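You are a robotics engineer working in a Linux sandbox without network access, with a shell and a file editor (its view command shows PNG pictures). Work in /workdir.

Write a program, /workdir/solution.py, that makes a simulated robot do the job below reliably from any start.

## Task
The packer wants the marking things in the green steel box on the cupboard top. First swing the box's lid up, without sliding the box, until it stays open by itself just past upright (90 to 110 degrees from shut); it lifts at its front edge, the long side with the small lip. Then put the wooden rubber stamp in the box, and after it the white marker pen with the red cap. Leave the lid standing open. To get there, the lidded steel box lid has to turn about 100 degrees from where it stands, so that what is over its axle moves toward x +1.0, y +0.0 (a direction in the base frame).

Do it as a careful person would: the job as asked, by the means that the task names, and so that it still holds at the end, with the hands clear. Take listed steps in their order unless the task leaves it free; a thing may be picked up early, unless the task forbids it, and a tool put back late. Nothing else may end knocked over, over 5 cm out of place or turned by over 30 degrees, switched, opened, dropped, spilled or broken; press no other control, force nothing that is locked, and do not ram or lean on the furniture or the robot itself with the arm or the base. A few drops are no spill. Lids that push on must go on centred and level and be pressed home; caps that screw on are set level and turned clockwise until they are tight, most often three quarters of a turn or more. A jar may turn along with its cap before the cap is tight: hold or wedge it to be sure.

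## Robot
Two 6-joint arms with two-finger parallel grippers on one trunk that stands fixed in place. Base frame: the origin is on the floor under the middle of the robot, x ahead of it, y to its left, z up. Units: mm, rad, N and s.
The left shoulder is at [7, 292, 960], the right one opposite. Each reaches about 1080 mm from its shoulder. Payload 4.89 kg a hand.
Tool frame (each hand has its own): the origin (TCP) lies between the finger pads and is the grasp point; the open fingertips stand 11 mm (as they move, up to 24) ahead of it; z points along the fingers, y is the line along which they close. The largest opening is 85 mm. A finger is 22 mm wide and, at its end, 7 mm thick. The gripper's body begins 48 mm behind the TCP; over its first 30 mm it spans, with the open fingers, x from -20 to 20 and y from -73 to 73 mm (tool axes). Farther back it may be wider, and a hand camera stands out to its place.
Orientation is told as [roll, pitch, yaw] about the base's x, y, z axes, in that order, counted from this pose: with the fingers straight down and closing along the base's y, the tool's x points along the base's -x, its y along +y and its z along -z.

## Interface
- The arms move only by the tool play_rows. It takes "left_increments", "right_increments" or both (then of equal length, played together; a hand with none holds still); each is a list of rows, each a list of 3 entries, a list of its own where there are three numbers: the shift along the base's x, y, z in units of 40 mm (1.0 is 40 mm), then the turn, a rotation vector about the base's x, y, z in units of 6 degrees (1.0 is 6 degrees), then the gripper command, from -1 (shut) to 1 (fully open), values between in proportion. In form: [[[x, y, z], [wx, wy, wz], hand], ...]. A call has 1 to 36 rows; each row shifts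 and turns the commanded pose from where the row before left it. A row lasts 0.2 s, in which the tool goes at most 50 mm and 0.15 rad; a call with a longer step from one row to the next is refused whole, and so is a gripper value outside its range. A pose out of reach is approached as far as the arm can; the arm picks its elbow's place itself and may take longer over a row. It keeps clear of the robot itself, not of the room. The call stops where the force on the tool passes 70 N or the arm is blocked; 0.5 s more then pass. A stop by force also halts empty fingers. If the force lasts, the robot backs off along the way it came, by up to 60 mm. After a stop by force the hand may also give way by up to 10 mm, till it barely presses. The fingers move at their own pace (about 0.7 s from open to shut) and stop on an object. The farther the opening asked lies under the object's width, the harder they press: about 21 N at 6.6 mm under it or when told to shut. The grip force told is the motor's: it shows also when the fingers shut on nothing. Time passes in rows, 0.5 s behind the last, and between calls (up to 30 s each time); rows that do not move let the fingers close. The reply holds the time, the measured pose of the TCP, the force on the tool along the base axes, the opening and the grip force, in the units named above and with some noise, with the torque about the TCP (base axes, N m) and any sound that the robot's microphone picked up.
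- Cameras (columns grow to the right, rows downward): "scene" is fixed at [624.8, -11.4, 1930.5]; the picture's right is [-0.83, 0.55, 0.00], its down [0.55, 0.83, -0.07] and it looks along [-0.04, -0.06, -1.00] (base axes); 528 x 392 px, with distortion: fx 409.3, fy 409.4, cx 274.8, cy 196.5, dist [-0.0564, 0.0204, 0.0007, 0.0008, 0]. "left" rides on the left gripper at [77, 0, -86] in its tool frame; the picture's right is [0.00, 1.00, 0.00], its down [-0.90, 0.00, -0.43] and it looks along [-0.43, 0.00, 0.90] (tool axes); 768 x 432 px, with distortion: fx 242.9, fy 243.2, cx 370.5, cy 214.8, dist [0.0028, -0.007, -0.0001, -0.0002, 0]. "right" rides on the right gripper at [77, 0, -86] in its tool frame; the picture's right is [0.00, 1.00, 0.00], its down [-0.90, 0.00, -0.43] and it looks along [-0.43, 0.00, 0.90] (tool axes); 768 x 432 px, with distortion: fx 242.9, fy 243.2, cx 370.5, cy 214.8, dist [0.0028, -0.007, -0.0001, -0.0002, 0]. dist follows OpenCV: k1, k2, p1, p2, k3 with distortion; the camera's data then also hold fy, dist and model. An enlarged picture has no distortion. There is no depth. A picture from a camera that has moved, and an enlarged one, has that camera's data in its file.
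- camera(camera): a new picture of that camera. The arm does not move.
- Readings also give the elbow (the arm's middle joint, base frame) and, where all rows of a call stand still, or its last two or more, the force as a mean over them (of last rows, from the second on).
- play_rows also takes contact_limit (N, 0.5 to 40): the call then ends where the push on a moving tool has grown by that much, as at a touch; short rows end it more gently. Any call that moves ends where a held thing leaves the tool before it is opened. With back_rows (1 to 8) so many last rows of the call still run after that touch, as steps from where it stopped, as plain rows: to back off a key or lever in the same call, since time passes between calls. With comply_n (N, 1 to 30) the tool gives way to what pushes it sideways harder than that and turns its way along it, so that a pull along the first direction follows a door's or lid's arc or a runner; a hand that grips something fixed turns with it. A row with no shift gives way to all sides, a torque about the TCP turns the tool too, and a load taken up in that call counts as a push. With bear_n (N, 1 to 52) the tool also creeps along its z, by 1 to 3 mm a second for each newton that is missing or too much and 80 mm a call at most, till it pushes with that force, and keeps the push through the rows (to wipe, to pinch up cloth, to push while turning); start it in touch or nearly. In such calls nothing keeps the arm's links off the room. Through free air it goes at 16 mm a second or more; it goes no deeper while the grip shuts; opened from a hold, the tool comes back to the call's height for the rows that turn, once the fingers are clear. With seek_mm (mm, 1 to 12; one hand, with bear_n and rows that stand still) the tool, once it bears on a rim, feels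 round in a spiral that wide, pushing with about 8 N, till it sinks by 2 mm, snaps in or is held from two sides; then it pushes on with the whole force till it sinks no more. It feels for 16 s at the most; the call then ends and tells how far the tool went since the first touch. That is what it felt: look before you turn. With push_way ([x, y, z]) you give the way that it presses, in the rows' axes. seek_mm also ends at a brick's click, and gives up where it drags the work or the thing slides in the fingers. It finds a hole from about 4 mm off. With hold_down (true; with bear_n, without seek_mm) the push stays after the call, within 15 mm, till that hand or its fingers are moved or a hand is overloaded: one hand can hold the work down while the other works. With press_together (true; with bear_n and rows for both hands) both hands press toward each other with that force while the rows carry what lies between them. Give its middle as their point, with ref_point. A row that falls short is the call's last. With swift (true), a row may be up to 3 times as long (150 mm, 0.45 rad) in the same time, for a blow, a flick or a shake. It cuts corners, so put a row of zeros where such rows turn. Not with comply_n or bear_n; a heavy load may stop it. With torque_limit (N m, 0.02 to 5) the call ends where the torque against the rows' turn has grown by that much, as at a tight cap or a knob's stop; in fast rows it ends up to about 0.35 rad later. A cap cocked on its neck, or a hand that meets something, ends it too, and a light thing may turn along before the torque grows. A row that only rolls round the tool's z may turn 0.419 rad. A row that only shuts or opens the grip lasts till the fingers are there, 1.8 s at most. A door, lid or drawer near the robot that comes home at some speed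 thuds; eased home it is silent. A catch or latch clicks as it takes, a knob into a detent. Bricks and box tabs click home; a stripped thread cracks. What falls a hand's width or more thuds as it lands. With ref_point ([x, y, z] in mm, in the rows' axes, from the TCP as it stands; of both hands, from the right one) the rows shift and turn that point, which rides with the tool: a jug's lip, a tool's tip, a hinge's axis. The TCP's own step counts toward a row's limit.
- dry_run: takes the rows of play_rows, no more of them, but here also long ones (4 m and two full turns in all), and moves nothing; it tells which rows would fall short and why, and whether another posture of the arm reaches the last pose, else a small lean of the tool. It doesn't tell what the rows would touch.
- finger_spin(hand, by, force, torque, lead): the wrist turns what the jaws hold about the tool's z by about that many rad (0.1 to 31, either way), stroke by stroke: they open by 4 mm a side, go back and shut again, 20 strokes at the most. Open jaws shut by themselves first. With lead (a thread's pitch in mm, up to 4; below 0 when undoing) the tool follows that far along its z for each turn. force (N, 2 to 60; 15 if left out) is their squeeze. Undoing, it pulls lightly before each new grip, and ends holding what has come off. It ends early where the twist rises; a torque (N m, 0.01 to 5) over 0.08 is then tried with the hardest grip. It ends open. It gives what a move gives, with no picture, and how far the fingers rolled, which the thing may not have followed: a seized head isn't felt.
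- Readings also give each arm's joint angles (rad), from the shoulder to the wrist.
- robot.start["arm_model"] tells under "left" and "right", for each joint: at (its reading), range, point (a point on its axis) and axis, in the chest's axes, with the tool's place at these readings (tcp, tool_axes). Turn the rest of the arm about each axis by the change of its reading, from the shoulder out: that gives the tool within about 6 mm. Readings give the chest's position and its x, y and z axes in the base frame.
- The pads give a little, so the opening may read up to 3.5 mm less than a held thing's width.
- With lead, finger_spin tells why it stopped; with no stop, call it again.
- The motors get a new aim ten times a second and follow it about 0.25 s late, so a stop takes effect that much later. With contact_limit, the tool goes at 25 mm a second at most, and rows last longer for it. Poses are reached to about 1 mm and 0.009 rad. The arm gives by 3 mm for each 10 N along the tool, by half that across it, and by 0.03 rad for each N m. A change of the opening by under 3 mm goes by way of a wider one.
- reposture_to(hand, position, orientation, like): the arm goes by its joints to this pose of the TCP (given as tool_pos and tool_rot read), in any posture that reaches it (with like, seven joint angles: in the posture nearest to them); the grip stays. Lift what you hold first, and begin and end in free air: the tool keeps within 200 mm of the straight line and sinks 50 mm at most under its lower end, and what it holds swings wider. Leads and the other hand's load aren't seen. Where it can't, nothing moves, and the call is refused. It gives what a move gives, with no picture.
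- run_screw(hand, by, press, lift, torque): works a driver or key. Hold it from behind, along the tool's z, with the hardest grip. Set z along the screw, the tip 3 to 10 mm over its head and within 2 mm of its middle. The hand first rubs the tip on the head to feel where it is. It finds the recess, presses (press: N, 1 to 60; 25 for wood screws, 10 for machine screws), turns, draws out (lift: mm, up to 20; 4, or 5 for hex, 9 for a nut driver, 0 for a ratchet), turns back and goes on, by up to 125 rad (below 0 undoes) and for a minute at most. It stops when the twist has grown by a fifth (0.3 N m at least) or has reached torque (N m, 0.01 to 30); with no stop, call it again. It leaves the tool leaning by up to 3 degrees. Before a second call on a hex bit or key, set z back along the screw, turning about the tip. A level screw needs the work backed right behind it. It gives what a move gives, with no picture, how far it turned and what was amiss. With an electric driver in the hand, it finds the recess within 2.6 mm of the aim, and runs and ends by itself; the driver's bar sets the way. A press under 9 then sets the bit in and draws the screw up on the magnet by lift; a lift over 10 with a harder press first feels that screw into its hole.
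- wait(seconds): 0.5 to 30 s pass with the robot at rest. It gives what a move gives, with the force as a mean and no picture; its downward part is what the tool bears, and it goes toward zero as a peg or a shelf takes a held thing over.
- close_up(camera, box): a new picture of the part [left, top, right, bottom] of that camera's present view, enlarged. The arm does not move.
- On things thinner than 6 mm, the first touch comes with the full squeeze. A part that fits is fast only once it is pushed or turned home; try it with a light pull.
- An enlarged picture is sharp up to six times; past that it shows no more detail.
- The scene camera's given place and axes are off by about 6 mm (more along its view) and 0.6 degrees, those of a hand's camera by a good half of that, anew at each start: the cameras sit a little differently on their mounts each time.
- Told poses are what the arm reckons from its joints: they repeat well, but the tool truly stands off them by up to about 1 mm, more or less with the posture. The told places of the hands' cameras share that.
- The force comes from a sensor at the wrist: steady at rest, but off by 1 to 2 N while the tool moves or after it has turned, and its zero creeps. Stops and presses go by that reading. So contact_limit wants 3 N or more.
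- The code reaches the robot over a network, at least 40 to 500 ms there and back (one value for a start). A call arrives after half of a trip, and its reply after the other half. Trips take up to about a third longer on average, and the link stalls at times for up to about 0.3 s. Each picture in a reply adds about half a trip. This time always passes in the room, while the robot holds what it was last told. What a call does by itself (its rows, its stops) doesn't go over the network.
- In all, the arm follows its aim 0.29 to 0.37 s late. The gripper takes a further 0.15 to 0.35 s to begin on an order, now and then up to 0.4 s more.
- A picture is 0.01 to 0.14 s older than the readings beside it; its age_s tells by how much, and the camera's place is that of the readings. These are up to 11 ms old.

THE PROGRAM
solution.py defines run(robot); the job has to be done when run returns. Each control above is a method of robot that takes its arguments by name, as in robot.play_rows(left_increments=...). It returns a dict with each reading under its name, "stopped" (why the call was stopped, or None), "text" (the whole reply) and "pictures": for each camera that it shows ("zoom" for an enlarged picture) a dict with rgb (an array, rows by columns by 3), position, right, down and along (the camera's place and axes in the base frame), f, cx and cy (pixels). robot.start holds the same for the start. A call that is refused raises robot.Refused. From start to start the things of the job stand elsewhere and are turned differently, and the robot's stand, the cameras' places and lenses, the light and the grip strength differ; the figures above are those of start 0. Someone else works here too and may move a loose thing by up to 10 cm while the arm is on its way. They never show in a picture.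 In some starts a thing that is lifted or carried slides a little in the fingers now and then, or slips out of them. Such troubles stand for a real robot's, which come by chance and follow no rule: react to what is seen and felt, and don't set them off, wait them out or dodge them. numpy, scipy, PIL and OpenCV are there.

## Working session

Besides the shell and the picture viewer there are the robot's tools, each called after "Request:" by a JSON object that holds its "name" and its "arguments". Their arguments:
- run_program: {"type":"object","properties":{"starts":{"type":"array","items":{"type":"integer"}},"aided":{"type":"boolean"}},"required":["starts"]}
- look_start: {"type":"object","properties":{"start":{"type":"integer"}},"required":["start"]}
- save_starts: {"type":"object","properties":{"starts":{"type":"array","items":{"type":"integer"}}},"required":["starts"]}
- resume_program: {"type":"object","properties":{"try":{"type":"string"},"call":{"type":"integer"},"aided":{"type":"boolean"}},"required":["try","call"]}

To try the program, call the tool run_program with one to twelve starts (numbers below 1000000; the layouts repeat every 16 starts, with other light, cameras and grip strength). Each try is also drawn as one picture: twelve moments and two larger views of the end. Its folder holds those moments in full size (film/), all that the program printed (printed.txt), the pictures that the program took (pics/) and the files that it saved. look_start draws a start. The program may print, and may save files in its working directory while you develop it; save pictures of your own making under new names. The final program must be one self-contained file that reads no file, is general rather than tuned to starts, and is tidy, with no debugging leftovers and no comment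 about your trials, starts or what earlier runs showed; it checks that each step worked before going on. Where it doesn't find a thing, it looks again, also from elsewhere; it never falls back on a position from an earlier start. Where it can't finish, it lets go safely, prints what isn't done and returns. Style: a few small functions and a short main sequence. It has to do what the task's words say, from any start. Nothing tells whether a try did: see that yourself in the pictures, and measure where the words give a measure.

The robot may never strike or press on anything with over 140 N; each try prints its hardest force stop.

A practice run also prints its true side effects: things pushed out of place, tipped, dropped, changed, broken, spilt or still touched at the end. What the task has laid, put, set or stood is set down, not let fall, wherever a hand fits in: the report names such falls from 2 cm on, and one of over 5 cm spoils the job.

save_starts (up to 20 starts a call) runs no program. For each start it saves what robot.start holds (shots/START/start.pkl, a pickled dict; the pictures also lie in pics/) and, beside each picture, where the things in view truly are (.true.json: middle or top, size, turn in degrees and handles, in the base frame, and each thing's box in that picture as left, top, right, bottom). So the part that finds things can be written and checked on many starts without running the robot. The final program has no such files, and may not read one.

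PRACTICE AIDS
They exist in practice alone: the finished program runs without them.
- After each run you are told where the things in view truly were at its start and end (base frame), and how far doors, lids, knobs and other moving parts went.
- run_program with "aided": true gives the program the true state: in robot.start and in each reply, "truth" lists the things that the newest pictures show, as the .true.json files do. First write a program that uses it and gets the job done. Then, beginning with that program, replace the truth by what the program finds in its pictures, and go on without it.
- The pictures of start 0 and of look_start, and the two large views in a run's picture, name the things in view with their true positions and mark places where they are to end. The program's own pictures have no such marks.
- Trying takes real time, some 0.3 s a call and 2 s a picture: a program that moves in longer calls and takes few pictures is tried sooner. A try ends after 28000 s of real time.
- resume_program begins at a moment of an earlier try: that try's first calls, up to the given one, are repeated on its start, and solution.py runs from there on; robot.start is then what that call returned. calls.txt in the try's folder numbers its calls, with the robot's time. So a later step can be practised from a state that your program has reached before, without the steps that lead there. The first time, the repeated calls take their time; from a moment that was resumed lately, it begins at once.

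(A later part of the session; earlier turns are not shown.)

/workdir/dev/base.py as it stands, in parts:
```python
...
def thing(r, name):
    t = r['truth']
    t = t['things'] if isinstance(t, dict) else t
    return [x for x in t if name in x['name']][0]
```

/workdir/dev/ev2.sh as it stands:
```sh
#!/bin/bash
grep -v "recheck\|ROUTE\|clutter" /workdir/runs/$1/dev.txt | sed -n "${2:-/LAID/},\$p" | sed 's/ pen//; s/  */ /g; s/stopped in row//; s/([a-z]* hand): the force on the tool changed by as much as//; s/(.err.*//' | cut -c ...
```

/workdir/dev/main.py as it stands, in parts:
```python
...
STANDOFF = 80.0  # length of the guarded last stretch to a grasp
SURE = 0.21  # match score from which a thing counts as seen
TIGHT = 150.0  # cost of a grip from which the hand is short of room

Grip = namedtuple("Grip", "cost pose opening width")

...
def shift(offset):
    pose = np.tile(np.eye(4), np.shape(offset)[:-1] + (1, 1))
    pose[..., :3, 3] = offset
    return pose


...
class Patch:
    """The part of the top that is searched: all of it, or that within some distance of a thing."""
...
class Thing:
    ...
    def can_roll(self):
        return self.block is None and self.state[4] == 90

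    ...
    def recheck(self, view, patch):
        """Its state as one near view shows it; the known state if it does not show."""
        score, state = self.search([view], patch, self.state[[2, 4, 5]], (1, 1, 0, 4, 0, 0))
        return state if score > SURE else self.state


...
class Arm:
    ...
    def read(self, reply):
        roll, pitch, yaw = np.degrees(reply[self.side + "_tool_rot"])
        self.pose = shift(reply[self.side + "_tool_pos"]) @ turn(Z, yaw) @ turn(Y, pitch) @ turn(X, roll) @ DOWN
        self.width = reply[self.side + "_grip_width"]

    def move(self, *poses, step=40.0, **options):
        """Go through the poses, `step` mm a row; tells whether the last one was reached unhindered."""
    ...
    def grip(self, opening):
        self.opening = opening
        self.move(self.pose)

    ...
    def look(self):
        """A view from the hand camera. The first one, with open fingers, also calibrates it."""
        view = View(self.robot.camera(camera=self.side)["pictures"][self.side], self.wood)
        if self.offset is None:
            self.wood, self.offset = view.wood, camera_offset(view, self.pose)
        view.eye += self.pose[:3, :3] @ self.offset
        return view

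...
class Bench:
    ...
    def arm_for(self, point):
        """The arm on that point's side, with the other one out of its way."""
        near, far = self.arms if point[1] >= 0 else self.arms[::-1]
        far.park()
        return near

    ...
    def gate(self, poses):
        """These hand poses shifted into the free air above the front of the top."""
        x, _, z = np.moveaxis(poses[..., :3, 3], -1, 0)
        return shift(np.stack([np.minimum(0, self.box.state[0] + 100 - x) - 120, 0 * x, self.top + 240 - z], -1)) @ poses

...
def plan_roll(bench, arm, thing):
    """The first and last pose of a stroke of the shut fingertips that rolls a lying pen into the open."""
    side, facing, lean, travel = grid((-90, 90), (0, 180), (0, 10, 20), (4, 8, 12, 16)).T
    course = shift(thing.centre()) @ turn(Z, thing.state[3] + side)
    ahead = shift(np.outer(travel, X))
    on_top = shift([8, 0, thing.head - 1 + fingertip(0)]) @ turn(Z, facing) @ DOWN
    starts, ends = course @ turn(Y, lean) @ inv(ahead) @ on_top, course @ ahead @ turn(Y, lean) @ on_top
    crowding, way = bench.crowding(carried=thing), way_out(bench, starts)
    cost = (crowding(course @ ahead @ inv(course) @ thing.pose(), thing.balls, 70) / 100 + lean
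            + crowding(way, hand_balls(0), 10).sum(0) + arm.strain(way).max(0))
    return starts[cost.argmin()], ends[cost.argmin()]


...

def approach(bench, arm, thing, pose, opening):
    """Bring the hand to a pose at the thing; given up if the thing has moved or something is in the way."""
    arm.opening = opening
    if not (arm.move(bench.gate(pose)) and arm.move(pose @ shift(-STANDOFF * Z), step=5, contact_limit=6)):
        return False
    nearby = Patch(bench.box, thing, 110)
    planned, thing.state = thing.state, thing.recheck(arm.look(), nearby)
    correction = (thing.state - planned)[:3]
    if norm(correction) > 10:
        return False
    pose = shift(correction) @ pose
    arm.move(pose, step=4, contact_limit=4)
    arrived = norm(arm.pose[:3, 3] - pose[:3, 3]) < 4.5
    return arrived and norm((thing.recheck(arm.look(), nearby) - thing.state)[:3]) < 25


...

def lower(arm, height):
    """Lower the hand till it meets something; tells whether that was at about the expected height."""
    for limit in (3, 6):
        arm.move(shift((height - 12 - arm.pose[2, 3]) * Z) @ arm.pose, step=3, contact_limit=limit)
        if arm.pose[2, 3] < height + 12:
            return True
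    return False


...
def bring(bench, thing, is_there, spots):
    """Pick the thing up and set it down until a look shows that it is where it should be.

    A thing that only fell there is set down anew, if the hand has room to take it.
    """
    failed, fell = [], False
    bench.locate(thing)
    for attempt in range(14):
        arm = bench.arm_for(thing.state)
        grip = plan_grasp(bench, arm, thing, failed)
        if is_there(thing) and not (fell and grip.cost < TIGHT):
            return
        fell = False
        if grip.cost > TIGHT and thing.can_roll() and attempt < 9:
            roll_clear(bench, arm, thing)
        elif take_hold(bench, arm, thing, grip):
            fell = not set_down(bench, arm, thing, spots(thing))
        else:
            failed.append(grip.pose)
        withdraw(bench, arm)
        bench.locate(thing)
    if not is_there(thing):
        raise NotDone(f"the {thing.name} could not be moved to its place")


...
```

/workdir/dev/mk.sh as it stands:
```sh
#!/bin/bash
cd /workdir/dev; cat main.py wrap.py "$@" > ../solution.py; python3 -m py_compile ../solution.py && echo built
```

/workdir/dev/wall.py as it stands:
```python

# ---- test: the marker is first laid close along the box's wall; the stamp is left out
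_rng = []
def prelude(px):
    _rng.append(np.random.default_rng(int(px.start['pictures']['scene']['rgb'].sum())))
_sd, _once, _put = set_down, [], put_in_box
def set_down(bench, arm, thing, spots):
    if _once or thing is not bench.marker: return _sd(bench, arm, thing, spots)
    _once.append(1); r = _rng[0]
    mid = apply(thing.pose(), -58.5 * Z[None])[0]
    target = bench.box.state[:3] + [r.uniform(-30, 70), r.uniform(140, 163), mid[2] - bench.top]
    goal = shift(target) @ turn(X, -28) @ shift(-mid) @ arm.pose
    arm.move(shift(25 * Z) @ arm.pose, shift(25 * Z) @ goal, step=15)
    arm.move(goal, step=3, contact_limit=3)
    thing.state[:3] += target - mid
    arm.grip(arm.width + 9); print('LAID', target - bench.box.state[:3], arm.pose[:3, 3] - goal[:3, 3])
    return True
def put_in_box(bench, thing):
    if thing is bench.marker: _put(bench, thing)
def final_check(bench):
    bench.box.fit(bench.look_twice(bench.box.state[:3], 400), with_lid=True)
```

```bash
cd /workdir/dev; ./ev2.sh 041_start119; echo ======; ./ev2.sh 041_start120
```

```text
LAID [-13.5 148.3 9. ] [-0.4 -0.8 5.6]
#57 find marker [0.64, 0.29, 0.6] [777.4 145.3 858.6 178. 90. 0. ] err [-1.1 0.2 -0.4] true [837. 143. 859.] tilt 0 yaw 178.0 
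#57 GRASP left [820.2 138.1 878.3] hd -2 lean 16 open [39. 17.] cost 1335 roll 16 0.2s
#57 ROLL [833.5 146.7 891.4] hd 88 lean 20 -> [834.6 177.7 885.9]
 #61 STOP left  20  [833.9 144.5 892.2] F [0.2, -0.2, 0.4] w 0.0
#63 ROLLED [834.7 174.6 885.4] hd 88 lean 20
#69 find marker [0.65, 0.28, 0.61] [ 777. 151.8 858.6 -183.4 90. 0. ] err [-2.6 -1.7 0.6] true [838. 150. 858.] tilt 54 yaw 178.0 
#69 GRASP left [816.5 155.4 879.4] hd -3 lean 19 open [29. 17.] cost 909 roll -16 0.1s
#69 ROLL [832.8 146.2 891.5] hd 87 lean 10 -> [834.7 177.9 888.7]
 #73 STOP left  20  [833.4 144.6 892.4] F [0.1, 0.2, 0.2] w 0.0
#74 ROLLED [833.4 144.6 892.4] hd 87 lean 10
#80 find marker [0.61, 0.29, 0.58] [777.1 151.1 858.6 177. 90. 0. ] err [-2.5 -1.9 0.6] true [838. 150. 858.] tilt 54 yaw 178.0 
#80 GRASP left [816.5 155. 879.4] hd -3 lean 19 open [29. 17.] cost 965 roll -16 0.1s
#80 ROLL [833. 145.9 891.5] hd 87 lean 10 -> [834.6 177.6 888.7]
 #84 STOP left  20  [835.7 144.9 892.3] F [-0.4, 0.2, 1.0] w 0.0
#85 ROLLED [835.7 144.9 892.3] hd 87 lean 10
#91 find marker [0.63, 0.28, 0.49] [777.8 150.6 858.6 178.8 90. 0. ] err [-1.7 -0.7 0.6] true [838. 150. 858.] tilt 54 yaw 178.0 
#91 GRASP left [832.1 155.4 879.4] hd -1 lean 19 open [29. 17.] cost 884 roll -16 0.1s
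#91 ROLL [833.8 147.1 891.5] hd 89 lean 10 -> [834.5 178.8 888.7]
 #95 STOP left  20  [835.5 147.9 891.6] F [0.5, -0.1, 0.5] w 0.0
#96 ROLLED [835.5 147.9 891.6] hd 89 lean 10
#102 find marker [0.62, 0.29, 0.61] [778.2 152.7 858.6 176.9 90. 0. ] err [-1.4 -0.5 0.6] true [838. 150. 858.] tilt 54 yaw 178.0 
#102 GRASP left [817.6 156.5 879.4] hd -3 lean 19 open [29. 17.] cost 825 roll -16 0.1s
#102 ROLL [834. 147.3 891.5] hd 87 lean 10 -> [835.7 179. 888.7]
 #106 STOP left  20  [836.2 145.1 892.2] F [0.2, -0.2, 0.9] w 0.0
#107 ROLLED [836.2 145.1 892.2] hd 87 lean 10
#113 find marker [0.62, 0.28, 0.53] [776.8 151.5 858.6 177.6 90. 0. ] err [-2.8 -1. 0.6] true [838. 150. 858.] tilt 54 yaw 178.0 
#113 GRASP left [816.2 155.8 879.4] hd -2 lean 19 open [29. 17.] cost 881 roll -16 0.1s
#113 ROLL [832.7 146.8 891.5] hd 88 lean 10 -> [834. 178.5 888.7]
 #117 STOP left  20  [835.5 144.7 892.4] F [0.1, 0.2, 0.4] w 0.0
#118 ROLLED [835.5 144.7 892.4] hd 88 lean 10
#124 find marker [0.62, 0.3, 0.59] [ 778.3 152.4 858.6 -182.6 90. 0. ] err [-1.3 -0.3 0.6] true [838. 150. 858.] tilt 54 yaw 178.0 
#124 GRASP left [817.7 156.5 879.4] hd -3 lean 19 open [29. 17.] cost 829 roll -16 0.1s
#124 ROLL [834.2 147.5 891.5] hd 87 lean 10 -> [835.7 179.2 888.7]
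 #128 STOP left  21  [835.1 145.8 892.1] F [0.6, -0.1, 0.3] w 0.0
#129 ROLLED [835.1 145.8 892.1] hd 87 lean 10
#135 find marker [0.63, 0.29, 0.6] [ 777.9 152.2 858.6 -182.7 90. 0. ] err [-1.6 -0.6 0.6] true [838. 150. 858.] tilt 54 yaw 178.0 
#135 GRASP left [817.4 156.3 879.4] hd -3 lean 19 open [29. 17.] cost 849 roll -16 0.1s
#135 ROLL [833.8 147.2 891.5] hd 87 lean 10 -> [835.3 178.9 888.7]
 #139 STOP left  20  [835.7 145.3 892.1] F [0.4, 0.0, 0.1] w 0.0
#140 ROLLED [835.7 145.3 892.1] hd 87 lean 10
#146 find marker [0.63, 0.29, 0.5] [ 777.3 150.5 858.6 -181.7 90. 0. ] err [-2.2 -1.3 0.6] true [838. 150. 858.] tilt 54 yaw 178.0 
#146 GRASP left [816.7 155.3 879.4] hd -2 lean 19 open [29. 17.] cost 954 roll -16 0.1s
 closed 18.1 [815.7 157.9 879.2]
#152 picked True width 18.1 [815.7 157.9 879.2] hd -1 lean 19
#152 PLACE [840.8 48.1 883.5] hd -46 lean 19 0.8s
 #154 STOP left  13  [840.6 47.8 883.1] F [-0.4, -0.7, 1.3] w 18.1
#155 set down [840.7 47.8 883.8] hd -46 lean 19
#161 box True [848.9 0.5 849.6 -0.1 103.6] 
#161 find marker [0.64, 0.32, 0.6] [811.8 69.2 858.6 132.5 90. 0. ] err [-0.6 -0.9 -3.4] true [852. 27. 862.] tilt 54 yaw 134.0 
#161 GRASP left [848.6 29.1 879.2] hd -47 lean 10 open [51. 17.] cost 10 roll 0 0.1s
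Done: put the marker in the box
#165 box True [849.9 0. 849.6 -0. 105.2] 
Done: check the result
END {'rubber stamp': ([949.0, -431.0, 889.0], 0), 'marker': ([852.0, 27.0, 862.0], 54)}
calls 166 clock 375.1
======
LAID [ 30.7 160.8 9. ] [0.1 0.6 5.9]
#56 find marker [0.64, 0.29, 0.6] [775.7 105.8 859.4 179. 90. 0. ] err [ 0.2 -1.3 0.4] true [834. 106. 859.] tilt 18 yaw 180.0 
#56 GRASP left [830. 110.8 880.1] hd -1 lean 19 open [29. 17.] cost 396 roll -16 0.1s
#56 ROLL [831.6 96.8 891.4] hd 89 lean 0 -> [832.2 128.8 891.4]
#62 ROLLED [831.9 127.8 893.1] hd 89 lean 0
#68 find marker [0.4, 0.27, 0.33] [831. 84.7 859.4 179.6 90. 0. ] err [-2.5 3.2 -0.6] true [892. 81. 860.] tilt 126 yaw 179.0 
#68 GRASP left [888.4 86.8 877.7] hd -0 lean 41 open [51. 17.] cost 1613 roll -8 0.1s
#68 ROLL [887.1 91.5 890.8] hd 90 lean 20 -> [887.3 114.7 886.7]
 #72 STOP left  21  [889.2 89.4 890.1] F [0.7, -0.3, 0.6] w 0.0
#74 ROLLED [889. 111.7 886.3] hd 90 lean 20
#80 box True [801.1 -49.4 850.4 -0.1 105.3] 
#80 find marker [0.6, 0.28, 0.52] [832.3 92.8 859.4 180.4 90. 0. ] err [-1.2 0.2 -0.6] true [892. 93. 860.] tilt 54 yaw 179.0 
#80 GRASP left [880.3 93.1 876.6] hd 0 lean 30 open [51. 17.] cost 1402 roll 0 0.1s
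#80 ROLL [888.3 102.7 890.2] hd 90 lean 10 -> [888.2 110.6 889.5]
#83 ROLLED [887. 115.3 967.7] hd 91 lean 10
#89 find marker [0.61, 0.29, 0.47] [ 832.6 92.6 859.4 -179.8 90. 0. ] err [-0.9 -0.2 -0.6] true [892. 93. 860.] tilt 54 yaw 179.0 
#89 GRASP left [880.6 92.8 876.6] hd 0 lean 30 open [51. 17.] cost 1397 roll 0 0.1s
#89 ROLL [888.6 102.3 890.2] hd 90 lean 10 -> [888.6 110.3 889.5]
#92 ROLLED [886.8 115.8 967. ] hd 90 lean 10
#98 find marker [0.6, 0.28, 0.5] [833. 93.5 859.4 178.9 90. 0. ] err [-0.5 -0.6 -0.6] true [892. 93. 860.] tilt 54 yaw 179.0 
#98 GRASP left [881. 92.6 876.6] hd -1 lean 30 open [51. 17.] cost 1381 roll 0 0.1s
#98 ROLL [889.1 95.9 892.2] hd 89 lean 20 -> [889.7 126.9 886.7]
#103 ROLLED [889.8 94.1 892.3] hd 89 lean 20
#109 box True [801. -49.6 850.4 -0.2 105.3] 
#109 find marker [0.61, 0.28, 0.58] [832.3 92.9 859.4 180.1 90. 0. ] err [-1.2 -0. -0.6] true [892. 93. 860.] tilt 54 yaw 179.0 
#109 GRASP left [880.3 93. 876.6] hd 0 lean 30 open [51. 17.] cost 1401 roll 0 0.1s
#109 ROLL [888.3 102.5 890.2] hd 90 lean 10 -> [888.3 110.4 889.5]
#112 ROLLED [887. 116.6 968. ] hd 90 lean 10
#118 find marker [0.61, 0.28, 0.5] [832.7 92.3 859.4 180.6 90. 0. ] err [-0.8 -0.1 -0.6] true [892. 93. 860.] tilt 54 yaw 179.0 
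#118 GRASP left [880.7 92.8 876.6] hd 1 lean 30 open [51. 17.] cost 1412 roll 0 0.1s
#118 ROLL [888.6 102.4 890.2] hd 91 lean 10 -> [888.6 110.3 889.5]
#121 ROLLED [887.3 114.7 967.9] hd 91 lean 10
#127 find marker [0.62, 0.29, 0.55] [832.4 93.1 859.4 179.6 90. 0. ] err [-1.1 -0.3 -0.6] true [892. 93. 860.] tilt 54 yaw 179.0 
#127 GRASP left [880.4 92.8 876.6] hd -0 lean 30 open [51. 17.] cost 1392 roll 0 0.1s
#127 ROLL [888.5 102.2 890.2] hd 90 lean 10 -> [888.5 110.1 889.5]
#130 ROLLED [886.9 116.4 967.2] hd 89 lean 10
#136 find marker [0.61, 0.28, 0.5] [832.3 92.2 859.4 180.7 90. 0. ] err [-1.2 -0.1 -0.6] true [892. 93. 860.] tilt 54 yaw 179.0 
#136 GRASP left [880.3 92.8 876.6] hd 1 lean 30 open [51. 17.] cost 1407 roll 0 0.1s
 #140 STOP left  12  [860.6 92.6 910.2] F [0.0, 0.5, -0.6] w 51.1
#140 picked False width 51.1 [860.6 92.6 910.2] hd 1 lean 30
#146 box True [801. -49.5 850.4 -0.2 105.3] 
#146 find marker [0.61, 0.3, 0.51] [832. 93.2 859.4 180.2 90. 0. ] err [-1.5 0.4 -0.6] true [892. 93. 860.] tilt 54 yaw 179.0 
#146 GRASP left [866.7 87. 881.4] hd 0 lean 25 open [39. 17.] cost 1656 roll 16 0.1s
 #150 STOP left  18  [858.9 80.9 899. ] F [0.2, 0.0, -1.0] w 39.4
#150 picked False width 39.4 [858.9 80.9 899. ] hd 0 lean 25
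#156 box True [801.3 -49.4 850.4 -0.2 105.3] 
#156 find marker [0.6, 0.29, 0.49] [831.9 92.9 859.4 179.9 90. 0. ] err [-1.6 -0.2 -0.6] true [892. 93. 860.] tilt 54 yaw 179.0 
#156 GRASP left [886.1 98.7 880.1] hd -0 lean 19 open [29. 17.] cost 1881 roll -16 0.1s
 #160 STOP left  21  [884.2 102.7 889. ] F [-0.4, 0.0, -0.3] w 29.2
#160 picked False width 29.2 [884.2 102.7 889. ] hd -0 lean 19
#166 box True [801.4 -49.4 850.4 -0.4 105.3] 
#166 find marker [0.59, 0.27, 0.54] [832.4 92.1 859.4 180. 90. 0. ] err [-1.1 -0.9 -0.6] true [892. 93. 860.] tilt 54 yaw 179.0 
#166 GRASP left [885.2 94.4 876.1] hd -0 lean 50 open [51. 17.] cost 2252 roll -8 0.1s
 #170 STOP left  8  w [840.7 99.5 911.2] F [0.1, -1.3, -0.5] w 51.5
#170 picked False width 51.5 [840.7 99.5 911.2] hd 0 lean 51
#176 box True [800.7 -49.3 850.4 -0.2 105.3] 
#176 find marker [0.59, 0.28, 0.53] [832.9 93. 859.4 179.2 90. 0. ] err [-0.6 -0.9 -0.6] true [892. 93. 860.] tilt 54 yaw 179.0 
#176 GRASP left [847.8 86.6 880.9] hd -1 lean 34 open [29. 17.] cost 2438 roll 16 0.1s
 #180 STOP left  14  [828.7 77.7 910. ] F [0.6, -1.3, -0.2] w 29.6
#180 picked False width 29.6 [828.7 77.7 910. ] hd -0 lean 34
#186 box True [801. -49.1 850.4 -0.2 105.3] 
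#186 find marker [0.61, 0.28, 0.57] [ 831.7 92.5 859.4 -180.3 90. 0. ] err [-1.8 -0.8 -0.6] true [892. 93. 860.] tilt 54 yaw 179.0 
Stopped, as the marker could not be moved to its place. Not done: put the marker in the box; check the result
END {'rubber stamp': ([957.0, -422.0, 889.0], 0), 'marker': ([892.0, 93.0, 860.0], 54)}
calls 187 clock 475.0
```

View /workdir/runs/041_start120/film.png

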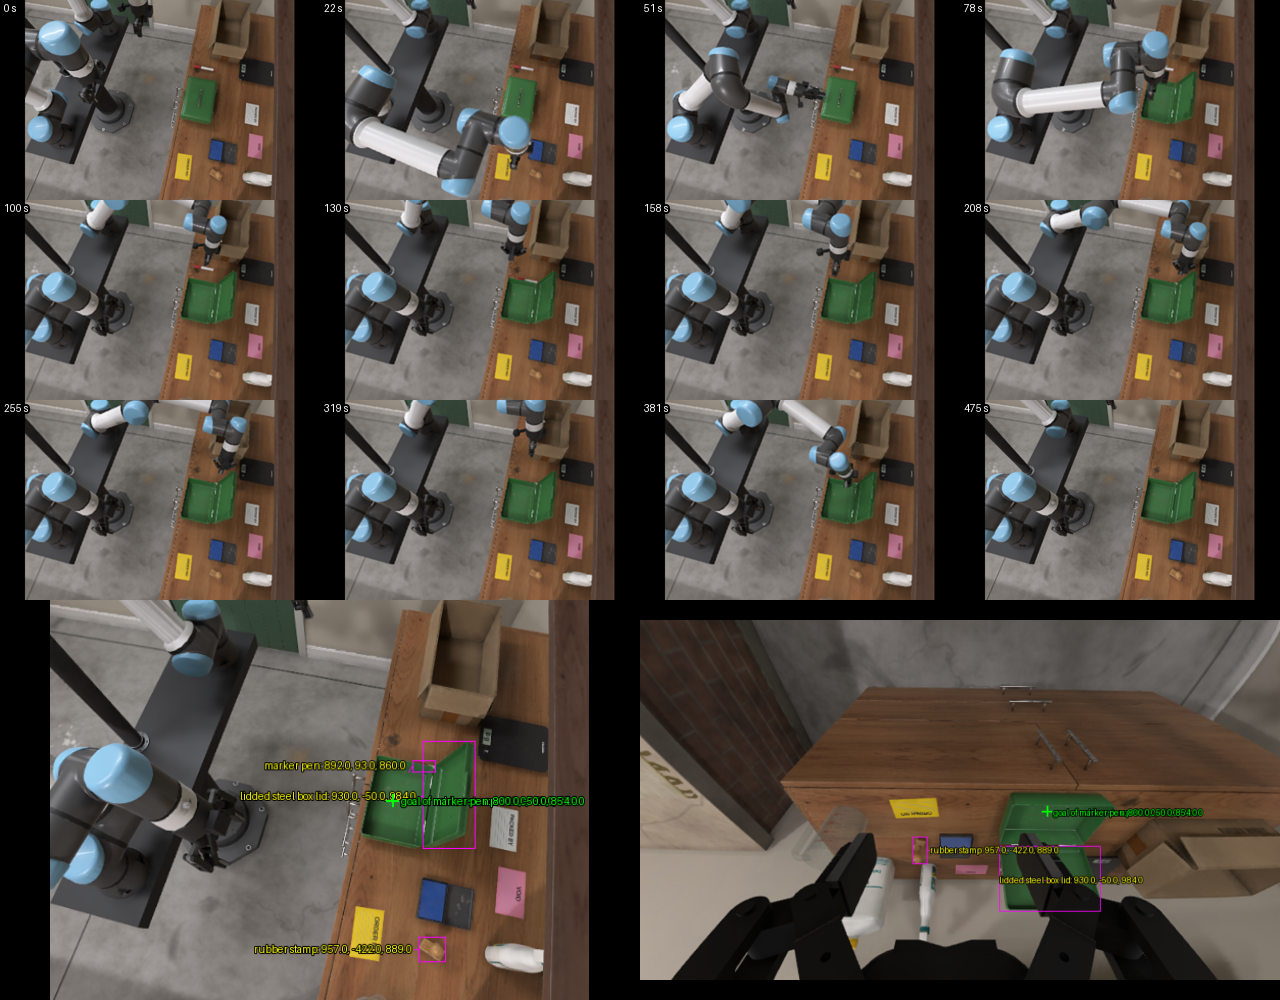

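```bash
cd /workdir/runs/041_start120; grep -n "" dev.txt | sed -n '/LAID/,+24p' | cut -c1-230; sed -n 54,70p calls.txt | cut -c1-200; ls pics | sed -n 18,40p
```

```text
19:LAID [ 30.7 160.8   9. ] [0.1 0.6 5.9]
20:#56 find marker pen [0.64, 0.29, 0.6] [775.7 105.8 859.4 179.   90.    0. ] err [ 0.2 -1.3  0.4] true [834. 106. 859.] tilt 18 yaw 180.0 
21:#56 GRASP left [830.  110.8 880.1] hd -1 lean 19 open [29. 17.] cost 396 roll -16 0.1s
22:#56 ROLL [831.6  96.8 891.4] hd 89 lean 0 -> [832.2 128.8 891.4]
23:#59 recheck marker pen [0.68] [775.7 105.8 859.4 179.   90.    0. ] err [ 0.2 -1.3  0.4] true [834. 106. 859.] tilt 18 yaw 180.0 [  -0.1   -0.1    0.  -359.5    0.     0. ]
24:#61 recheck marker pen [0.01] [ 775.6  105.6  859.4 -180.5   90.     0. ] err [-56.9   5.1   0.4] true [891. 100. 859.] tilt 18 yaw 180.0 [0. 0. 0. 0. 0. 0.]
25:#62 ROLLED [831.9 127.8 893.1] hd 89 lean 0
26:#68 find marker pen [0.4, 0.27, 0.33] [831.   84.7 859.4 179.6  90.    0. ] err [-2.5  3.2 -0.6] true [892.  81. 860.] tilt 126 yaw 179.0 
27:#68 GRASP left [888.4  86.8 877.7] hd -0 lean 41 open [51. 17.] cost 1613 roll -8 0.1s
28:#68 ROLL [887.1  91.5 890.8] hd 90 lean 20 -> [887.3 114.7 886.7]
29:#71 recheck marker pen [0.67] [831.   84.7 859.4 179.6  90.    0. ] err [-2.5  3.2 -0.6] true [892.  81. 860.] tilt 126 yaw 179.0 [ 2.6 -2.8  0.   0.6  0.   0. ]
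30:   #72 STOP left stopped in row 21 (left hand): the force on the tool changed by as much as  [889.2  89.4 890.1] F [0.7, -0.3, 0.6] w 0.0
31:#73 recheck marker pen [0.03] [833.5  81.9 859.4 180.1  90.    0. ] err [ 0.   1.1 -0.6] true [892.  81. 860.] tilt 126 yaw 179.0 [0. 0. 0. 0. 0. 0.]
32:#74 ROLLED [889.  111.7 886.3] hd 90 lean 20
33:#80 box True [801.1 -49.4 850.4  -0.1 105.3] ('err', array([1.1, 0.6, 0.4]), 'lid', 105.0)
34:#80 find marker pen [0.6, 0.28, 0.52] [832.3  92.8 859.4 180.4  90.    0. ] err [-1.2  0.2 -0.6] true [892.  93. 860.] tilt 54 yaw 179.0 
35:#80 GRASP left [880.3  93.1 876.6] hd 0 lean 30 open [51. 17.] cost 1402 roll 0 0.1s
36:#80 ROLL [888.3 102.7 890.2] hd 90 lean 10 -> [888.2 110.6 889.5]
37:#83 recheck marker pen [0.43] [832.3  92.8 859.4 180.4  90.    0. ] err [-1.2  0.2 -0.6] true [892.  93. 860.] tilt 54 yaw 179.0 [  32.3    0.3    0.  -176.3    0.     0. ]
38:#83 ROLLED [887.  115.3 967.7] hd 91 lean 10
39:#89 find marker pen [0.61, 0.29, 0.47] [ 832.6   92.6  859.4 -179.8   90.     0. ] err [-0.9 -0.2 -0.6] true [892.  93. 860.] tilt 54 yaw 179.0 
40:#89 GRASP left [880.6  92.8 876.6] hd 0 lean 30 open [51. 17.] cost 1397 roll 0 0.1s
41:#89 ROLL [888.6 102.3 890.2] hd 90 lean 10 -> [888.6 110.3 889.5]
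42:#92 recheck marker pen [0.43] [ 832.6   92.6  859.4 -179.8   90.     0. ] err [-0.9 -0.2 -0.6] true [892.  93. 860.] tilt 54 yaw 179.0 [ 31.4   0.2   0.  184.    0.    0. ]
43:#92 ROLLED [886.8 115.8 967. ] hd 90 lean 10
54 121.1 s camera
55 123.9 s play_rows
56 124.3 s camera
57 129.7 s play_rows
58 137.7 s play_rows
59 138.0 s camera
60 143.4 s play_rows
61 143.7 s camera
62 147.5 s play_rows
63 149.4 s play_rows
64 151.3 s play_rows
65 154.7 s play_rows
66 155.0 s camera
67 157.8 s play_rows
68 158.2 s camera
69 164.1 s play_rows
70 172.2 s play_rows
017_right.png
019_right.json
019_right.png
022_right.json
022_right.png
024_right.json
024_right.png
044_right.json
044_right.png
046_right.json
046_right.png
050_left.json
050_left.png
052_left.json
052_left.png
057_left.json
057_left.png
060_left.json
060_left.png
070_left.json
070_left.png
072_left.json
072_left.png
```

```bash
cd /workdir/dev; cp main.py main_v6.py; python3 - <<'E'
s=open('main.py').read()
a=s.index('def approach(bench'); b=s.index('def lower(arm')
s=s[:a]+'''def approach(bench, arm, pose, opening):
    """Bring the hand to where the last stretch to a pose begins; tells whether the way was free."""
    arm.opening = opening
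    return arm.move(bench.gate(pose)) and arm.move(pose @ shift(-STANDOFF * Z), step=5, contact_limit=6)


def take_hold(bench, arm, thing, grip):
    """Close the fingers on the thing; given up if it has moved or something is in the way."""
    if not approach(bench, arm, grip.pose, grip.opening):
        return False
    nearby = Patch(bench.box, thing, 110)
    planned, thing.state = thing.state, thing.recheck(arm.look(), nearby)
    correction = (thing.state - planned)[:3]
    if norm(correction) > 10:
        return False
    pose = shift(correction) @ grip.pose
    arm.move(pose, step=4, contact_limit=4)
    if norm(arm.pose[:3, 3] - pose[:3, 3]) > 4.5 or norm((thing.recheck(arm.look(), nearby) - thing.state)[:3]) > 25:
        return False
    arm.grip(0)
    held = abs(arm.width - grip.width) < 4
    if not held:
        arm.grip(grip.opening)
    return held


def roll_clear(bench, arm, thing):
    """Rest the shut fingertips on a lying pen and roll it away from what crowds it."""
    start, end = plan_roll(bench, arm, thing)
    if approach(bench, arm, start, 0):
        arm.move(start @ shift(3 * Z), step=4, contact_limit=4)
        if norm(arm.pose[:3, 3] - start[:3, 3]) < 8:
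            pressing = arm.pose @ shift(1.2 * Z)
            arm.move(pressing, pressing @ inv(start) @ end, step=3, contact_limit=12)


'''+s[b:]
s=s.replace('''    for attempt in range(14):
        arm = bench.arm_for(thing.state)''','''    for _ in range(14):
        arm = bench.arm_for(thing.state)''')
s=s.replace('''        if grip.cost > TIGHT and thing.can_roll() and attempt < 9:
            roll_clear(bench, arm, thing)
''','''        if thing.can_roll() and grip.cost > (2 * TIGHT if len(failed) > 1 else CRAMPED):
            roll_clear(bench, arm, thing)
            failed = []
''')
s=s.replace('''TIGHT = 150.0  # cost of a grip from which the hand is short of room
''','''TIGHT = 150.0  # cost of a grip from which the hand is short of room
CRAMPED = 1000.0  # cost of a grip from which the fingers are unlikely to fit in
''')
open('main.py','w').write(s)
w=open('wall.py').read()
w=w.replace('r.uniform(-30, 70), r.uniform(140, 163)','r.uniform(-35, 45), r.uniform(142, 158)')
open('wall.py','w').write(w)
E
./mk.sh wall.py
```

```text
built
```

Request:
{"name": "run_program", "arguments": {"starts": [121,122,123,124], "aided": true}}

```text
start 121: the program ran to its end; ended at 322 s after 123 calls; force stops 0; side effects: none; picture: runs/042_start121/film.png
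truly, at the start (base frame, mm): lidded steel box lid middle [798.0, 0.0, 926.0], turned to -0.0 degrees (shut 0.0, open 105.0); rubber stamp middle [837.0, -178.0, 889.0], turned 159.0 degrees; marker pen middle [800.0, 240.0, 859.0], turned 180.0 degrees
truly, at the end (base frame, mm): lidded steel box lid middle [930.0, 0.0, 984.0], turned to 105.0 degrees (shut 0.0, open 105.0); rubber stamp middle [837.0, -178.0, 889.0], turned 159.0 degrees; cash box top [800.0, 0.0, 854.0], turned -90.0 degrees; marker pen middle [801.0, 47.0, 862.0], turned 144.0 degrees
truly, parts that move: lidded steel box lid turns from 0 (shut) to 105 (open) degrees: -0 at the start, -0 to 105 on the way, 105 at the end; kitchen scale tare button slides from 0 (shut) to 2 (open) mm: -0 at the start, -0 to -0 on the way, -0 at the end; right packing cupboard door turns from 0 (shut) to 108 (open) degrees: 0 at the start, 0 to 0 on the way, 0 at the end; left packing cupboard door turns from 0 (shut) to 108 (open) degrees: 0 at the start, 0 to 0 on the way, 0 at the end

start 122: the program ran to its end; ended at 459 s after 177 calls; force stops 0; side effects: none; picture: runs/042_start122/film.png
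truly, at the start (base frame, mm): lidded steel box lid middle [748.0, -50.0, 926.0], turned to -0.0 degrees (shut 0.0, open 105.0); rubber stamp middle [714.0, -259.0, 889.0], turned 167.0 degrees; marker pen middle [750.0, 190.0, 859.0], turned -180.0 degrees
truly, at the end (base frame, mm): lidded steel box lid middle [880.0, -51.0, 984.0], turned to 105.0 degrees (shut 0.0, open 105.0); rubber stamp middle [714.0, -259.0, 889.0], turned 167.0 degrees; cash box top [750.0, -52.0, 854.0], turned -90.0 degrees; marker pen middle [749.0, 2.0, 862.0], turned -139.0 degrees; order card middle [738.0, -420.0, 851.0], turned -86.0 degrees
truly, parts that move: lidded steel box lid turns from 0 (shut) to 105 (open) degrees: -0 at the start, -0 to 105 on the way, 105 at the end; kitchen scale tare button slides from 0 (shut) to 2 (open) mm: -0 at the start, -0 to -0 on the way, -0 at the end; spray bottle trigger turns from 0 (shut) to 20 (open) degrees: -0 at the start, -0 to -0 on the way, -0 at the end; right packing cupboard door turns from 0 (shut) to 108 (open) degrees: 0 at the start, 0 to 0 on the way, 0 at the end; left packing cupboard door turns from 0 (shut) to 108 (open) degrees: 0 at the start, 0 to 0 on the way, 0 at the end

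start 123: the program ran to its end; ended at 199 s after 90 calls; force stops 0; side effects: none; picture: runs/042_start123/film.png
truly, at the start (base frame, mm): lidded steel box lid middle [798.0, 0.0, 926.0], turned to -0.0 degrees (shut 0.0, open 105.0); rubber stamp middle [834.0, -274.0, 889.0], turned -153.0 degrees; marker pen middle [800.0, 240.0, 859.0], turned 180.0 degrees
truly, at the end (base frame, mm): lidded steel box lid middle [930.0, 0.0, 984.0], turned to 105.0 degrees (shut 0.0, open 105.0); rubber stamp middle [834.0, -274.0, 889.0], turned -153.0 degrees; cash box top [800.0, 0.0, 854.0], turned -90.0 degrees; marker pen middle [802.0, 53.0, 862.0], turned -136.0 degrees
truly, parts that move: lidded steel box lid turns from 0 (shut) to 105 (open) degrees: -0 at the start, -0 to 105 on the way, 105 at the end; kitchen scale tare button slides from 0 (shut) to 2 (open) mm: -0 at the start, -0 to -0 on the way, -0 at the end; right packing cupboard door turns from 0 (shut) to 108 (open) degrees: 0 at the start, 0 to 0 on the way, 0 at the end; spray bottle trigger turns from 0 (shut) to 20 (open) degrees: -0 at the start, -0 to -0 on the way, -0 at the end; left packing cupboard door turns from 0 (shut) to 108 (open) degrees: 0 at the start, 0 to 0 on the way, 0 at the end

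start 124: the program ran to its end; ended at 219 s after 99 calls; force stops 0; side effects: none; picture: runs/042_start124/film.png
truly, at the start (base frame, mm): lidded steel box lid middle [798.0, 0.0, 926.0], turned to -0.0 degrees (shut 0.0, open 105.0); rubber stamp middle [943.0, -392.0, 889.0], turned -174.0 degrees; marker pen middle [800.0, 240.0, 859.0], turned 180.0 degrees
truly, at the end (base frame, mm): lidded steel box lid middle [930.0, 0.0, 984.0], turned to 105.0 degrees (shut 0.0, open 105.0); rubber stamp middle [943.0, -392.0, 889.0], turned -174.0 degrees; cash box top [800.0, 0.0, 854.0], turned -90.0 degrees; marker pen middle [800.0, 57.0, 864.0], turned 146.0 degrees
truly, parts that move: lidded steel box lid turns from 0 (shut) to 105 (open) degrees: -0 at the start, -0 to 105 on the way, 105 at the end; kitchen scale tare button slides from 0 (shut) to 2 (open) mm: -0 at the start, -0 to -0 on the way, -0 at the end; right packing cupboard door turns from 0 (shut) to 108 (open) degrees: 0 at the start, 0 to 0 on the way, 0 at the end; left packing cupboard door turns from 0 (shut) to 108 (open) degrees: 0 at the start, 0 to 0 on the way, 0 at the end
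```

```bash
cd /workdir/dev; for s in 121 122 123 124; do ./ev2.sh 042_start$s | grep -v "PLACE\|Done\|END\|closed" | sed 's/find marker \[[^]]*\] \[[^]]*\]/find/' ; echo ======; done
```

```text
LAID [ -3.4 152.9 9. ] [ 0.2 -0.5 5.7]
#57 find err [-2.5 -2.7 -0.5] true [797. 150. 859.] tilt 0 yaw 179.0 
#57 GRASP left [775.3 153.7 879.3] hd -1 lean 19 open [29. 17.] cost 995 roll -16 0.1s
#63 picked True width 18.8 [777.1 153.4 879.8] hd -1 lean 18
 #64 STOP left  8 (left hand): the held thing left the tool; the commanded p [776.4 154.6 949.6] F [0.2, 0.2, -0.4] w 0.0
The marker slipped from the fingers; looking for it.
#65 set down [776.4 154.6 949.3] hd -6 lean 18
#71 find err [-3.5 1.1 -1.5] true [794. 129. 860.] tilt 118 yaw -180.0 
#71 GRASP left [790. 130.1 875. ] hd 0 lean 0 open [51. 17.] cost 1000001 roll 0 0.1s
#71 ROLL [788. 141.1 888.6] hd 90 lean 20 -> [787.9 156.6 885.9]
 #74 STOP left  22  [788.8 142.4 888.3] F [0.2, 0.3, 0.8] w 0.0
#75 ROLLED [788.8 157.6 885.3] hd 90 lean 20
#81 box True [800.1 -1.3 849.5 -0.2 105.7] 
#81 find err [-2.9 -0.2 -1.5] true [794. 137. 860.] tilt 72 yaw 180.0 
#81 GRASP left [775.5 131.6 877.8] hd -1 lean 16 open [29. 17.] cost 1380 roll 16 0.1s
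#81 ROLL [788.9 144. 890. ] hd 89 lean 20 -> [789.4 167.3 885.9]
 #84 STOP left  21  [788.8 143.4 890.5] F [-0.3, 0.4, 0.9] w 0.0
#85 ROLLED [790.2 166.2 886.2] hd 89 lean 20
#91 find err [-2.5 -2.9 -0.5] true [795. 148. 859.] tilt 0 yaw 180.0 
#91 GRASP left [788.3 151.1 879.3] hd -1 lean 19 open [29. 17.] cost 1281 roll -16 0.1s
#91 ROLL [790. 142.8 891.4] hd 89 lean 10 -> [790.6 174.5 888.6]
 #94 STOP left  22  [789.9 142.8 892.3] F [0.0, 0.1, 0.7] w 0.0
#95 ROLLED [789.8 175. 891. ] hd 89 lean 10
#101 find err [-3.3 -2.8 0.5] true [798. 214. 858.] tilt 54 yaw 176.0 
#101 GRASP left [794.2 211.2 875. ] hd -7 lean 0 open [51. 17.] cost 0 roll 0 0.2s
#108 picked True width 16.3 [796.1 211.4 874.7] hd -7 lean 0
 #110 STOP left  13  [799.4 46.3 878.5] F [0.3, -0.4, 0.9] w 16.3
#111 set down [799.4 46.4 878.4] hd -37 lean 0
#117 box True [799. -0.9 849.5 0. 105.7] 
#117 find err [-0.6 -1.7 -3.5] true [801. 47. 862.] tilt 54 yaw 144.0 
#117 GRASP left [800. 45.6 877.5] hd -38 lean 0 open [51. 17.] cost 4 roll 0 0.1s
#122 box True [798.8 -0.1 849.5 -0.2 105. ] 
calls 123 clock 321.9
======
LAID [ -9.9 144.9 9. ] [-0. 0.2 4.4]
#56 find err [-0.2 -2.9 1.1] true [738. 89. 859.] tilt 0 yaw 179.0 
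#56 GRASP left [710.9 81.2 880.9] hd -2 lean 19 open [29. 17.] cost 1493 roll 16 0.1s
#56 ROLL [735.6 93.4 891.6] hd 88 lean 20 -> [736.5 116.6 887.4]
 #59 STOP left  21  [735.8 93.1 891.1] F [-0.4, 0.1, 0.7] w 0.0
#60 ROLLED [736.1 116.3 886.4] hd 87 lean 20
#66 find err [-0.7 -2.1 2.1] true [738. 96. 858.] tilt 54 yaw 179.0 
#66 GRASP left [721.8 88.4 879.9] hd -0 lean 16 open [39. 17.] cost 1391 roll 16 0.1s
#66 ROLL [734.9 97.3 892.9] hd 90 lean 20 -> [735.2 128.4 887.4]
 #69 STOP left  22  [735.2 96.7 892.8] F [0.4, 0.5, 0.7] w 0.0
#70 ROLLED [735.2 127.5 885.9] hd 90 lean 20
#76 find err [ 0. -2.2 2.1] true [738. 96. 858.] tilt 54 yaw 179.0 
#76 GRASP left [719. 100.6 880.9] hd -2 lean 19 open [29. 17.] cost 1362 roll -16 0.1s
#76 ROLL [735.8 97.3 892.9] hd 88 lean 20 -> [737.1 128.3 887.4]
 #79 STOP left  21  [735.9 96.3 892.8] F [0.0, 0.6, 0.6] w 0.0
#80 ROLLED [736.5 127. 886.3] hd 87 lean 20
#86 find err [ 0.9 -2.3 2.1] true [738. 96. 858.] tilt 54 yaw 179.0 
#86 GRASP left [738.2 88. 879.9] hd -2 lean 16 open [39. 17.] cost 1376 roll 16 0.1s
#86 ROLL [736.5 97.2 892.9] hd 88 lean 20 -> [737.6 128.2 887.4]
 #89 STOP left  22  [736.9 97.3 892.5] F [-0.5, 0.7, 0.9] w 0.0
#90 ROLLED [738.5 128.2 885.8] hd 88 lean 20
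#96 find err [-0.8 -2.1 2.1] true [738. 96. 858.] tilt 54 yaw 179.0 
#96 GRASP left [718.1 100.4 880.9] hd -2 lean 19 open [29. 17.] cost 1389 roll -16 0.1s
#96 ROLL [734.9 97.4 892.9] hd 88 lean 20 -> [735.7 128.4 887.4]
 #99 STOP left  21  [734.5 97.5 892.5] F [0.7, 0.0, 0.5] w 0.0
#100 ROLLED [736.3 128. 885.5] hd 89 lean 20
#106 find err [-0. -2.1 2.1] true [738. 96. 858.] tilt 54 yaw 179.0 
#106 GRASP left [719. 100.7 880.9] hd -3 lean 19 open [29. 17.] cost 1338 roll -16 0.1s
#106 ROLL [735.7 97.5 892.9] hd 87 lean 20 -> [737.1 128.5 887.4]
 #109 STOP left  21  [737. 97.6 892.5] F [0.5, 0.3, 0.7] w 0.0
#110 ROLLED [737.7 128.3 885.6] hd 87 lean 20
#116 find err [-0.9 -2. 2.1] true [739. 96. 858.] tilt 54 yaw 179.0 
#116 GRASP left [719.1 100.8 880.9] hd -3 lean 19 open [29. 17.] cost 1324 roll -16 0.1s
#116 ROLL [735.8 97.5 892.9] hd 87 lean 20 -> [737.2 128.5 887.4]
 #119 STOP left  21  [736.6 96.5 892.7] F [0.4, 0.6, 0.6] w 0.0
#120 ROLLED [737.1 127.1 886.5] hd 87 lean 20
#126 find err [-1.6 -1.8 2.1] true [739. 96. 858.] tilt 54 yaw 179.0 
#126 GRASP left [718.3 101. 880.9] hd -2 lean 19 open [29. 17.] cost 1301 roll -16 0.1s
#126 ROLL [735.1 97.7 892.9] hd 88 lean 20 -> [736.4 128.7 887.4]
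 #129 STOP left  21  [735.5 98.2 892.2] F [0.0, -0.1, 0.2] w 0.0
#130 ROLLED [736.1 128.2 885.7] hd 87 lean 20
#136 find err [-0.1 -2. 2.1] true [738. 96. 858.] tilt 54 yaw 179.0 
#136 GRASP left [718.8 100.7 880.9] hd -2 lean 19 open [29. 17.] cost 1340 roll -16 0.1s
#136 ROLL [735.6 97.5 892.9] hd 88 lean 20 -> [736.8 128.5 887.4]
 #139 STOP left  21  [736.4 96. 893. ] F [0.7, 0.5, 0.5] w 0.0
#140 ROLLED [736.5 126.4 886.1] hd 88 lean 20
#146 find err [-1.6 -1.4 2.1] true [739. 96. 858.] tilt 54 yaw 179.0 
#146 GRASP left [718.2 100.9 880.9] hd -1 lean 19 open [29. 17.] cost 1313 roll -16 0.1s
#146 ROLL [734.9 92.3 893. ] hd -91 lean 10 -> [735.5 124.1 890.2]
 #149 STOP left  21  [736.4 93.2 892.2] F [-0.2, -0.4, 0.4] w 0.0
#150 ROLLED [737.4 124.9 889.6] hd -91 lean 10
#156 find err [ 0.8 -0.6 2.1] true [739. 112. 858.] tilt 162 yaw 177.0 
#156 GRASP left [735.9 117.7 880.9] hd -4 lean 19 open [29. 17.] cost 196 roll -16 0.1s
#162 picked True width 16.7 [732.3 121.2 880.3] hd -4 lean 19
 #164 STOP left  13  [739.4 1.3 884.6] F [0.7, 0.2, 0.4] w 16.7
#165 set down [739.4 1.4 884.6] hd 41 lean 19
#172 box True [747.5 -53. 851.1 0.4 105.7] 
#172 find err [-2.1 0.9 -1.9] true [749. 2. 862.] tilt 162 yaw -139.0 
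#172 GRASP right [746.6 2.5 879.1] hd 44 lean 0 open [51. 17.] cost 6 roll 0 0.1s
#176 box True [746.7 -54.2 851.1 0.4 106.1] 
calls 177 clock 458.5
======
LAID [ 24.6 145.4 9. ] [-0.7 -0.2 6. ]
#59 find err [-1. -0.6 0.6] true [825. 142. 860.] tilt 36 yaw 179.0 
#59 GRASP left [808.4 136.3 879.9] hd -1 lean 16 open [29. 17.] cost 1370 roll 16 0.1s
#59 ROLL [821.7 144.9 893.4] hd 89 lean 20 -> [822.4 175.9 887.9]
 #62 STOP left  21  [821.7 144.3 892.6] F [0.2, 0.0, 0.8] w 0.0
#63 ROLLED [821.6 174.9 886.3] hd 89 lean 20
#69 box True [800. -0.7 851.6 -0.2 102.2] 
#69 find err [-0.7 -1.4 2.6] true [824. 155. 858.] tilt 54 yaw 179.0 
#69 GRASP left [819.1 159.6 881.4] hd -1 lean 19 open [29. 17.] cost 494 roll -16 0.1s
#75 picked True width 16.8 [817.8 161.8 881. ] hd -1 lean 19
 #77 STOP left  12  [793.9 50.9 886.3] F [0.0, 0.0, -0.4] w 16.8
#78 set down [794. 51. 886.4] hd 44 lean 19
#84 box True [800.1 -0. 851.6 -0.2 102.2] 
#84 find err [ 1.6 -1. -1.4] true [802. 53. 862.] tilt 54 yaw -136.0 
#84 GRASP left [803.3 51.7 879.6] hd 43 lean 0 open [51. 17.] cost 6 roll 0 0.2s
#89 box True [799.6 1.7 851.6 0. 102.2] 
calls 90 clock 199.2
======
LAID [ -3.1 153.7 9. ] [ 0.5 -0.1 6.2]
#57 find err [-0.8 -3.1 -0.6] true [797. 148. 860.] tilt 36 yaw 179.0 
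#57 GRASP left [777.1 151.4 880.2] hd -2 lean 19 open [29. 17.] cost 1156 roll -16 0.1s
#57 ROLL [793.7 142.6 892.3] hd 88 lean 10 -> [794.6 174.4 889.6]
 #60 STOP left  21  [792.9 143.5 892.6] F [-0.2, 0.1, 0.8] w 0.0
#61 ROLLED [794.7 174.5 890.6] hd 88 lean 10
#67 find err [-0.1 -3.8 -0.6] true [797. 145. 860.] tilt 54 yaw 179.0 
#67 GRASP left [781.3 135.9 879.2] hd -1 lean 16 open [39. 17.] cost 1365 roll 16 0.1s
#67 ROLL [794.6 144.7 892.3] hd 89 lean 20 -> [795.3 175.7 886.8]
#71 ROLLED [795.7 174.1 883.3] hd 89 lean 21
#77 find err [-0.5 -3.4 -0.6] true [837. 221. 860.] tilt 90 yaw 163.0 
#77 GRASP left [836. 217.8 875.9] hd -18 lean 0 open [51. 17.] cost 2 roll 0 0.1s
#84 picked True width 16.8 [835.3 218.3 875.7] hd -18 lean 0
 #86 STOP left  12  [799. 56.1 880.1] F [-0.3, 0.2, 1.3] w 16.5
#87 set down [799. 56.1 880.1] hd -33 lean 0
#93 box True [801.9 -3. 850.4 0.4 104.5] 
#93 find err [ 1.6 -1.7 -4.6] true [800. 57. 864.] tilt 90 yaw 146.0 
#93 GRASP left [801.2 55.6 878.4] hd -34 lean 0 open [51. 17.] cost 4 roll 0 0.1s
#98 box True [799.8 -1.6 850.4 0.3 105.1] 
calls 99 clock 219.4
======
```

```bash
cd /workdir/dev; python3 - <<'E'
s=open('main.py').read()
s=s.replace('''            pressing = arm.pose @ shift(1.2 * Z)
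            arm.move(pressing, pressing @ inv(start) @ end, step=3, contact_limit=12)
''','''            arm.move(arm.pose @ inv(start) @ end, step=2, bear_n=5)
''')
s=s.replace("thing.balls, 70) / 100 + lean\n","thing.balls, 70) / 100 + 10 * lean\n")
open('main.py','w').write(s)
E
cat t6.py | head -40; ./mk.sh wall.py
```

```text
import numpy as np, main as M, time
np.set_printoptions(precision=1,suppress=True,linewidth=200)
class R: start={'arm_model':{'left':{'point':[[60,420,0]]},'right':{'point':[[60,-420,0]]}},'chest position':[0,0,960],**{s+k:v for s in('left','right') for k,v in(('_tool_rot',[0,0,0]),('_tool_pos',[400,0,1200]),('_grip_width',85))}}
b=M.Bench(R); b.box=M.Box(np.array([800.,0,850])); b.box.state[4]=105; b.clutter=np.zeros((1,3)); b.stamp.state=np.array([820,-65,916,0,0,0.])
def show(th,st,tag):
    th.state=np.array(st,float); arm=b.arms[int(st[1]<0)]
    t0=time.time(); c,p,o,w=M.plan_grasp(b,arm,th,[]); f=''
    if c>M.TIGHT and th.can_roll():
        s,e=M.plan_roll(b,arm,th); B=M.hand_balls(0); f='ROLL %s %s hd %.0f lean %.0f clear %.1f'%((s@M.shift(23.7*M.Z))[:3,3]-[800,0,850],(e-s)[:3,3],np.degrees(M.heading(s)),np.degrees(np.arccos(-s[2,2])),(M.cKDTree(b.box.surface()).query(M.apply(s,B[:,:3]))[0]-B[:,3]).min())
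    loc=(np.linalg.inv(th.pose())@p@M.shift(M.fingertip(w)*M.Z))[:3,3]
    tree=M.cKDTree(b.box.surface()); B=M.hand_balls(o); cl=(tree.query(M.apply(p,B[:,:3]))[0]-B[:,3]).min()
    print(tag,'cost %.0f hd %.0f lean %.0f roll %.0f open %.0f tip'%(c,np.degrees(M.heading(p)),np.degrees(np.arctan2(-p[2,0],-p[2,2])),np.degrees(np.arcsin(p[2,1])),o),loc,'clear %.1f'%cl,f,'%.1fs'%(time.time()-t0))
def mk(x,y,yaw,z=859): return [800+x+58.5*np.cos(np.radians(yaw)),y+58.5*np.sin(np.radians(yaw)),z,yaw,90,0]
for x,y,yaw in [(0,240,180),(0,183,180),(0,168,180),(0,160,180),(0,153,180),(27,155,180),(68,156,180),(-30,153,180),(0,145,180),(0,140,180),(0,134,180),(0,128,180),(-41,149,-159),(-18,155,-161),(-34,153,-164),(-29,168,-167)]: show(b.marker,mk(x,y,yaw),('out',x,y,yaw))
for x,y,yaw in [(0,50,-136),(-4,43,165),(7,59,-148),(13,69,-149),(0,97,-171),(6,69,-159),(-50,40,90),(50,40,90),(30,30,100),(0,80,180)]: show(b.marker,mk(x,y,yaw),('in',x,y,yaw))
b.marker.state=None
for x,y,yaw,z,t,s in [(0,-40,0,912,0,0),(-40,-92,0,912,0,0),(0,-60,30,866,90,90),(20,-40,120,866,90,90),(-40,-70,200,866,90,90),(30,-20,0,866,108,0)]: show(b.stamp,[800+x,y,z,yaw,t,s],('stamp',x,y,yaw,t))
built
```

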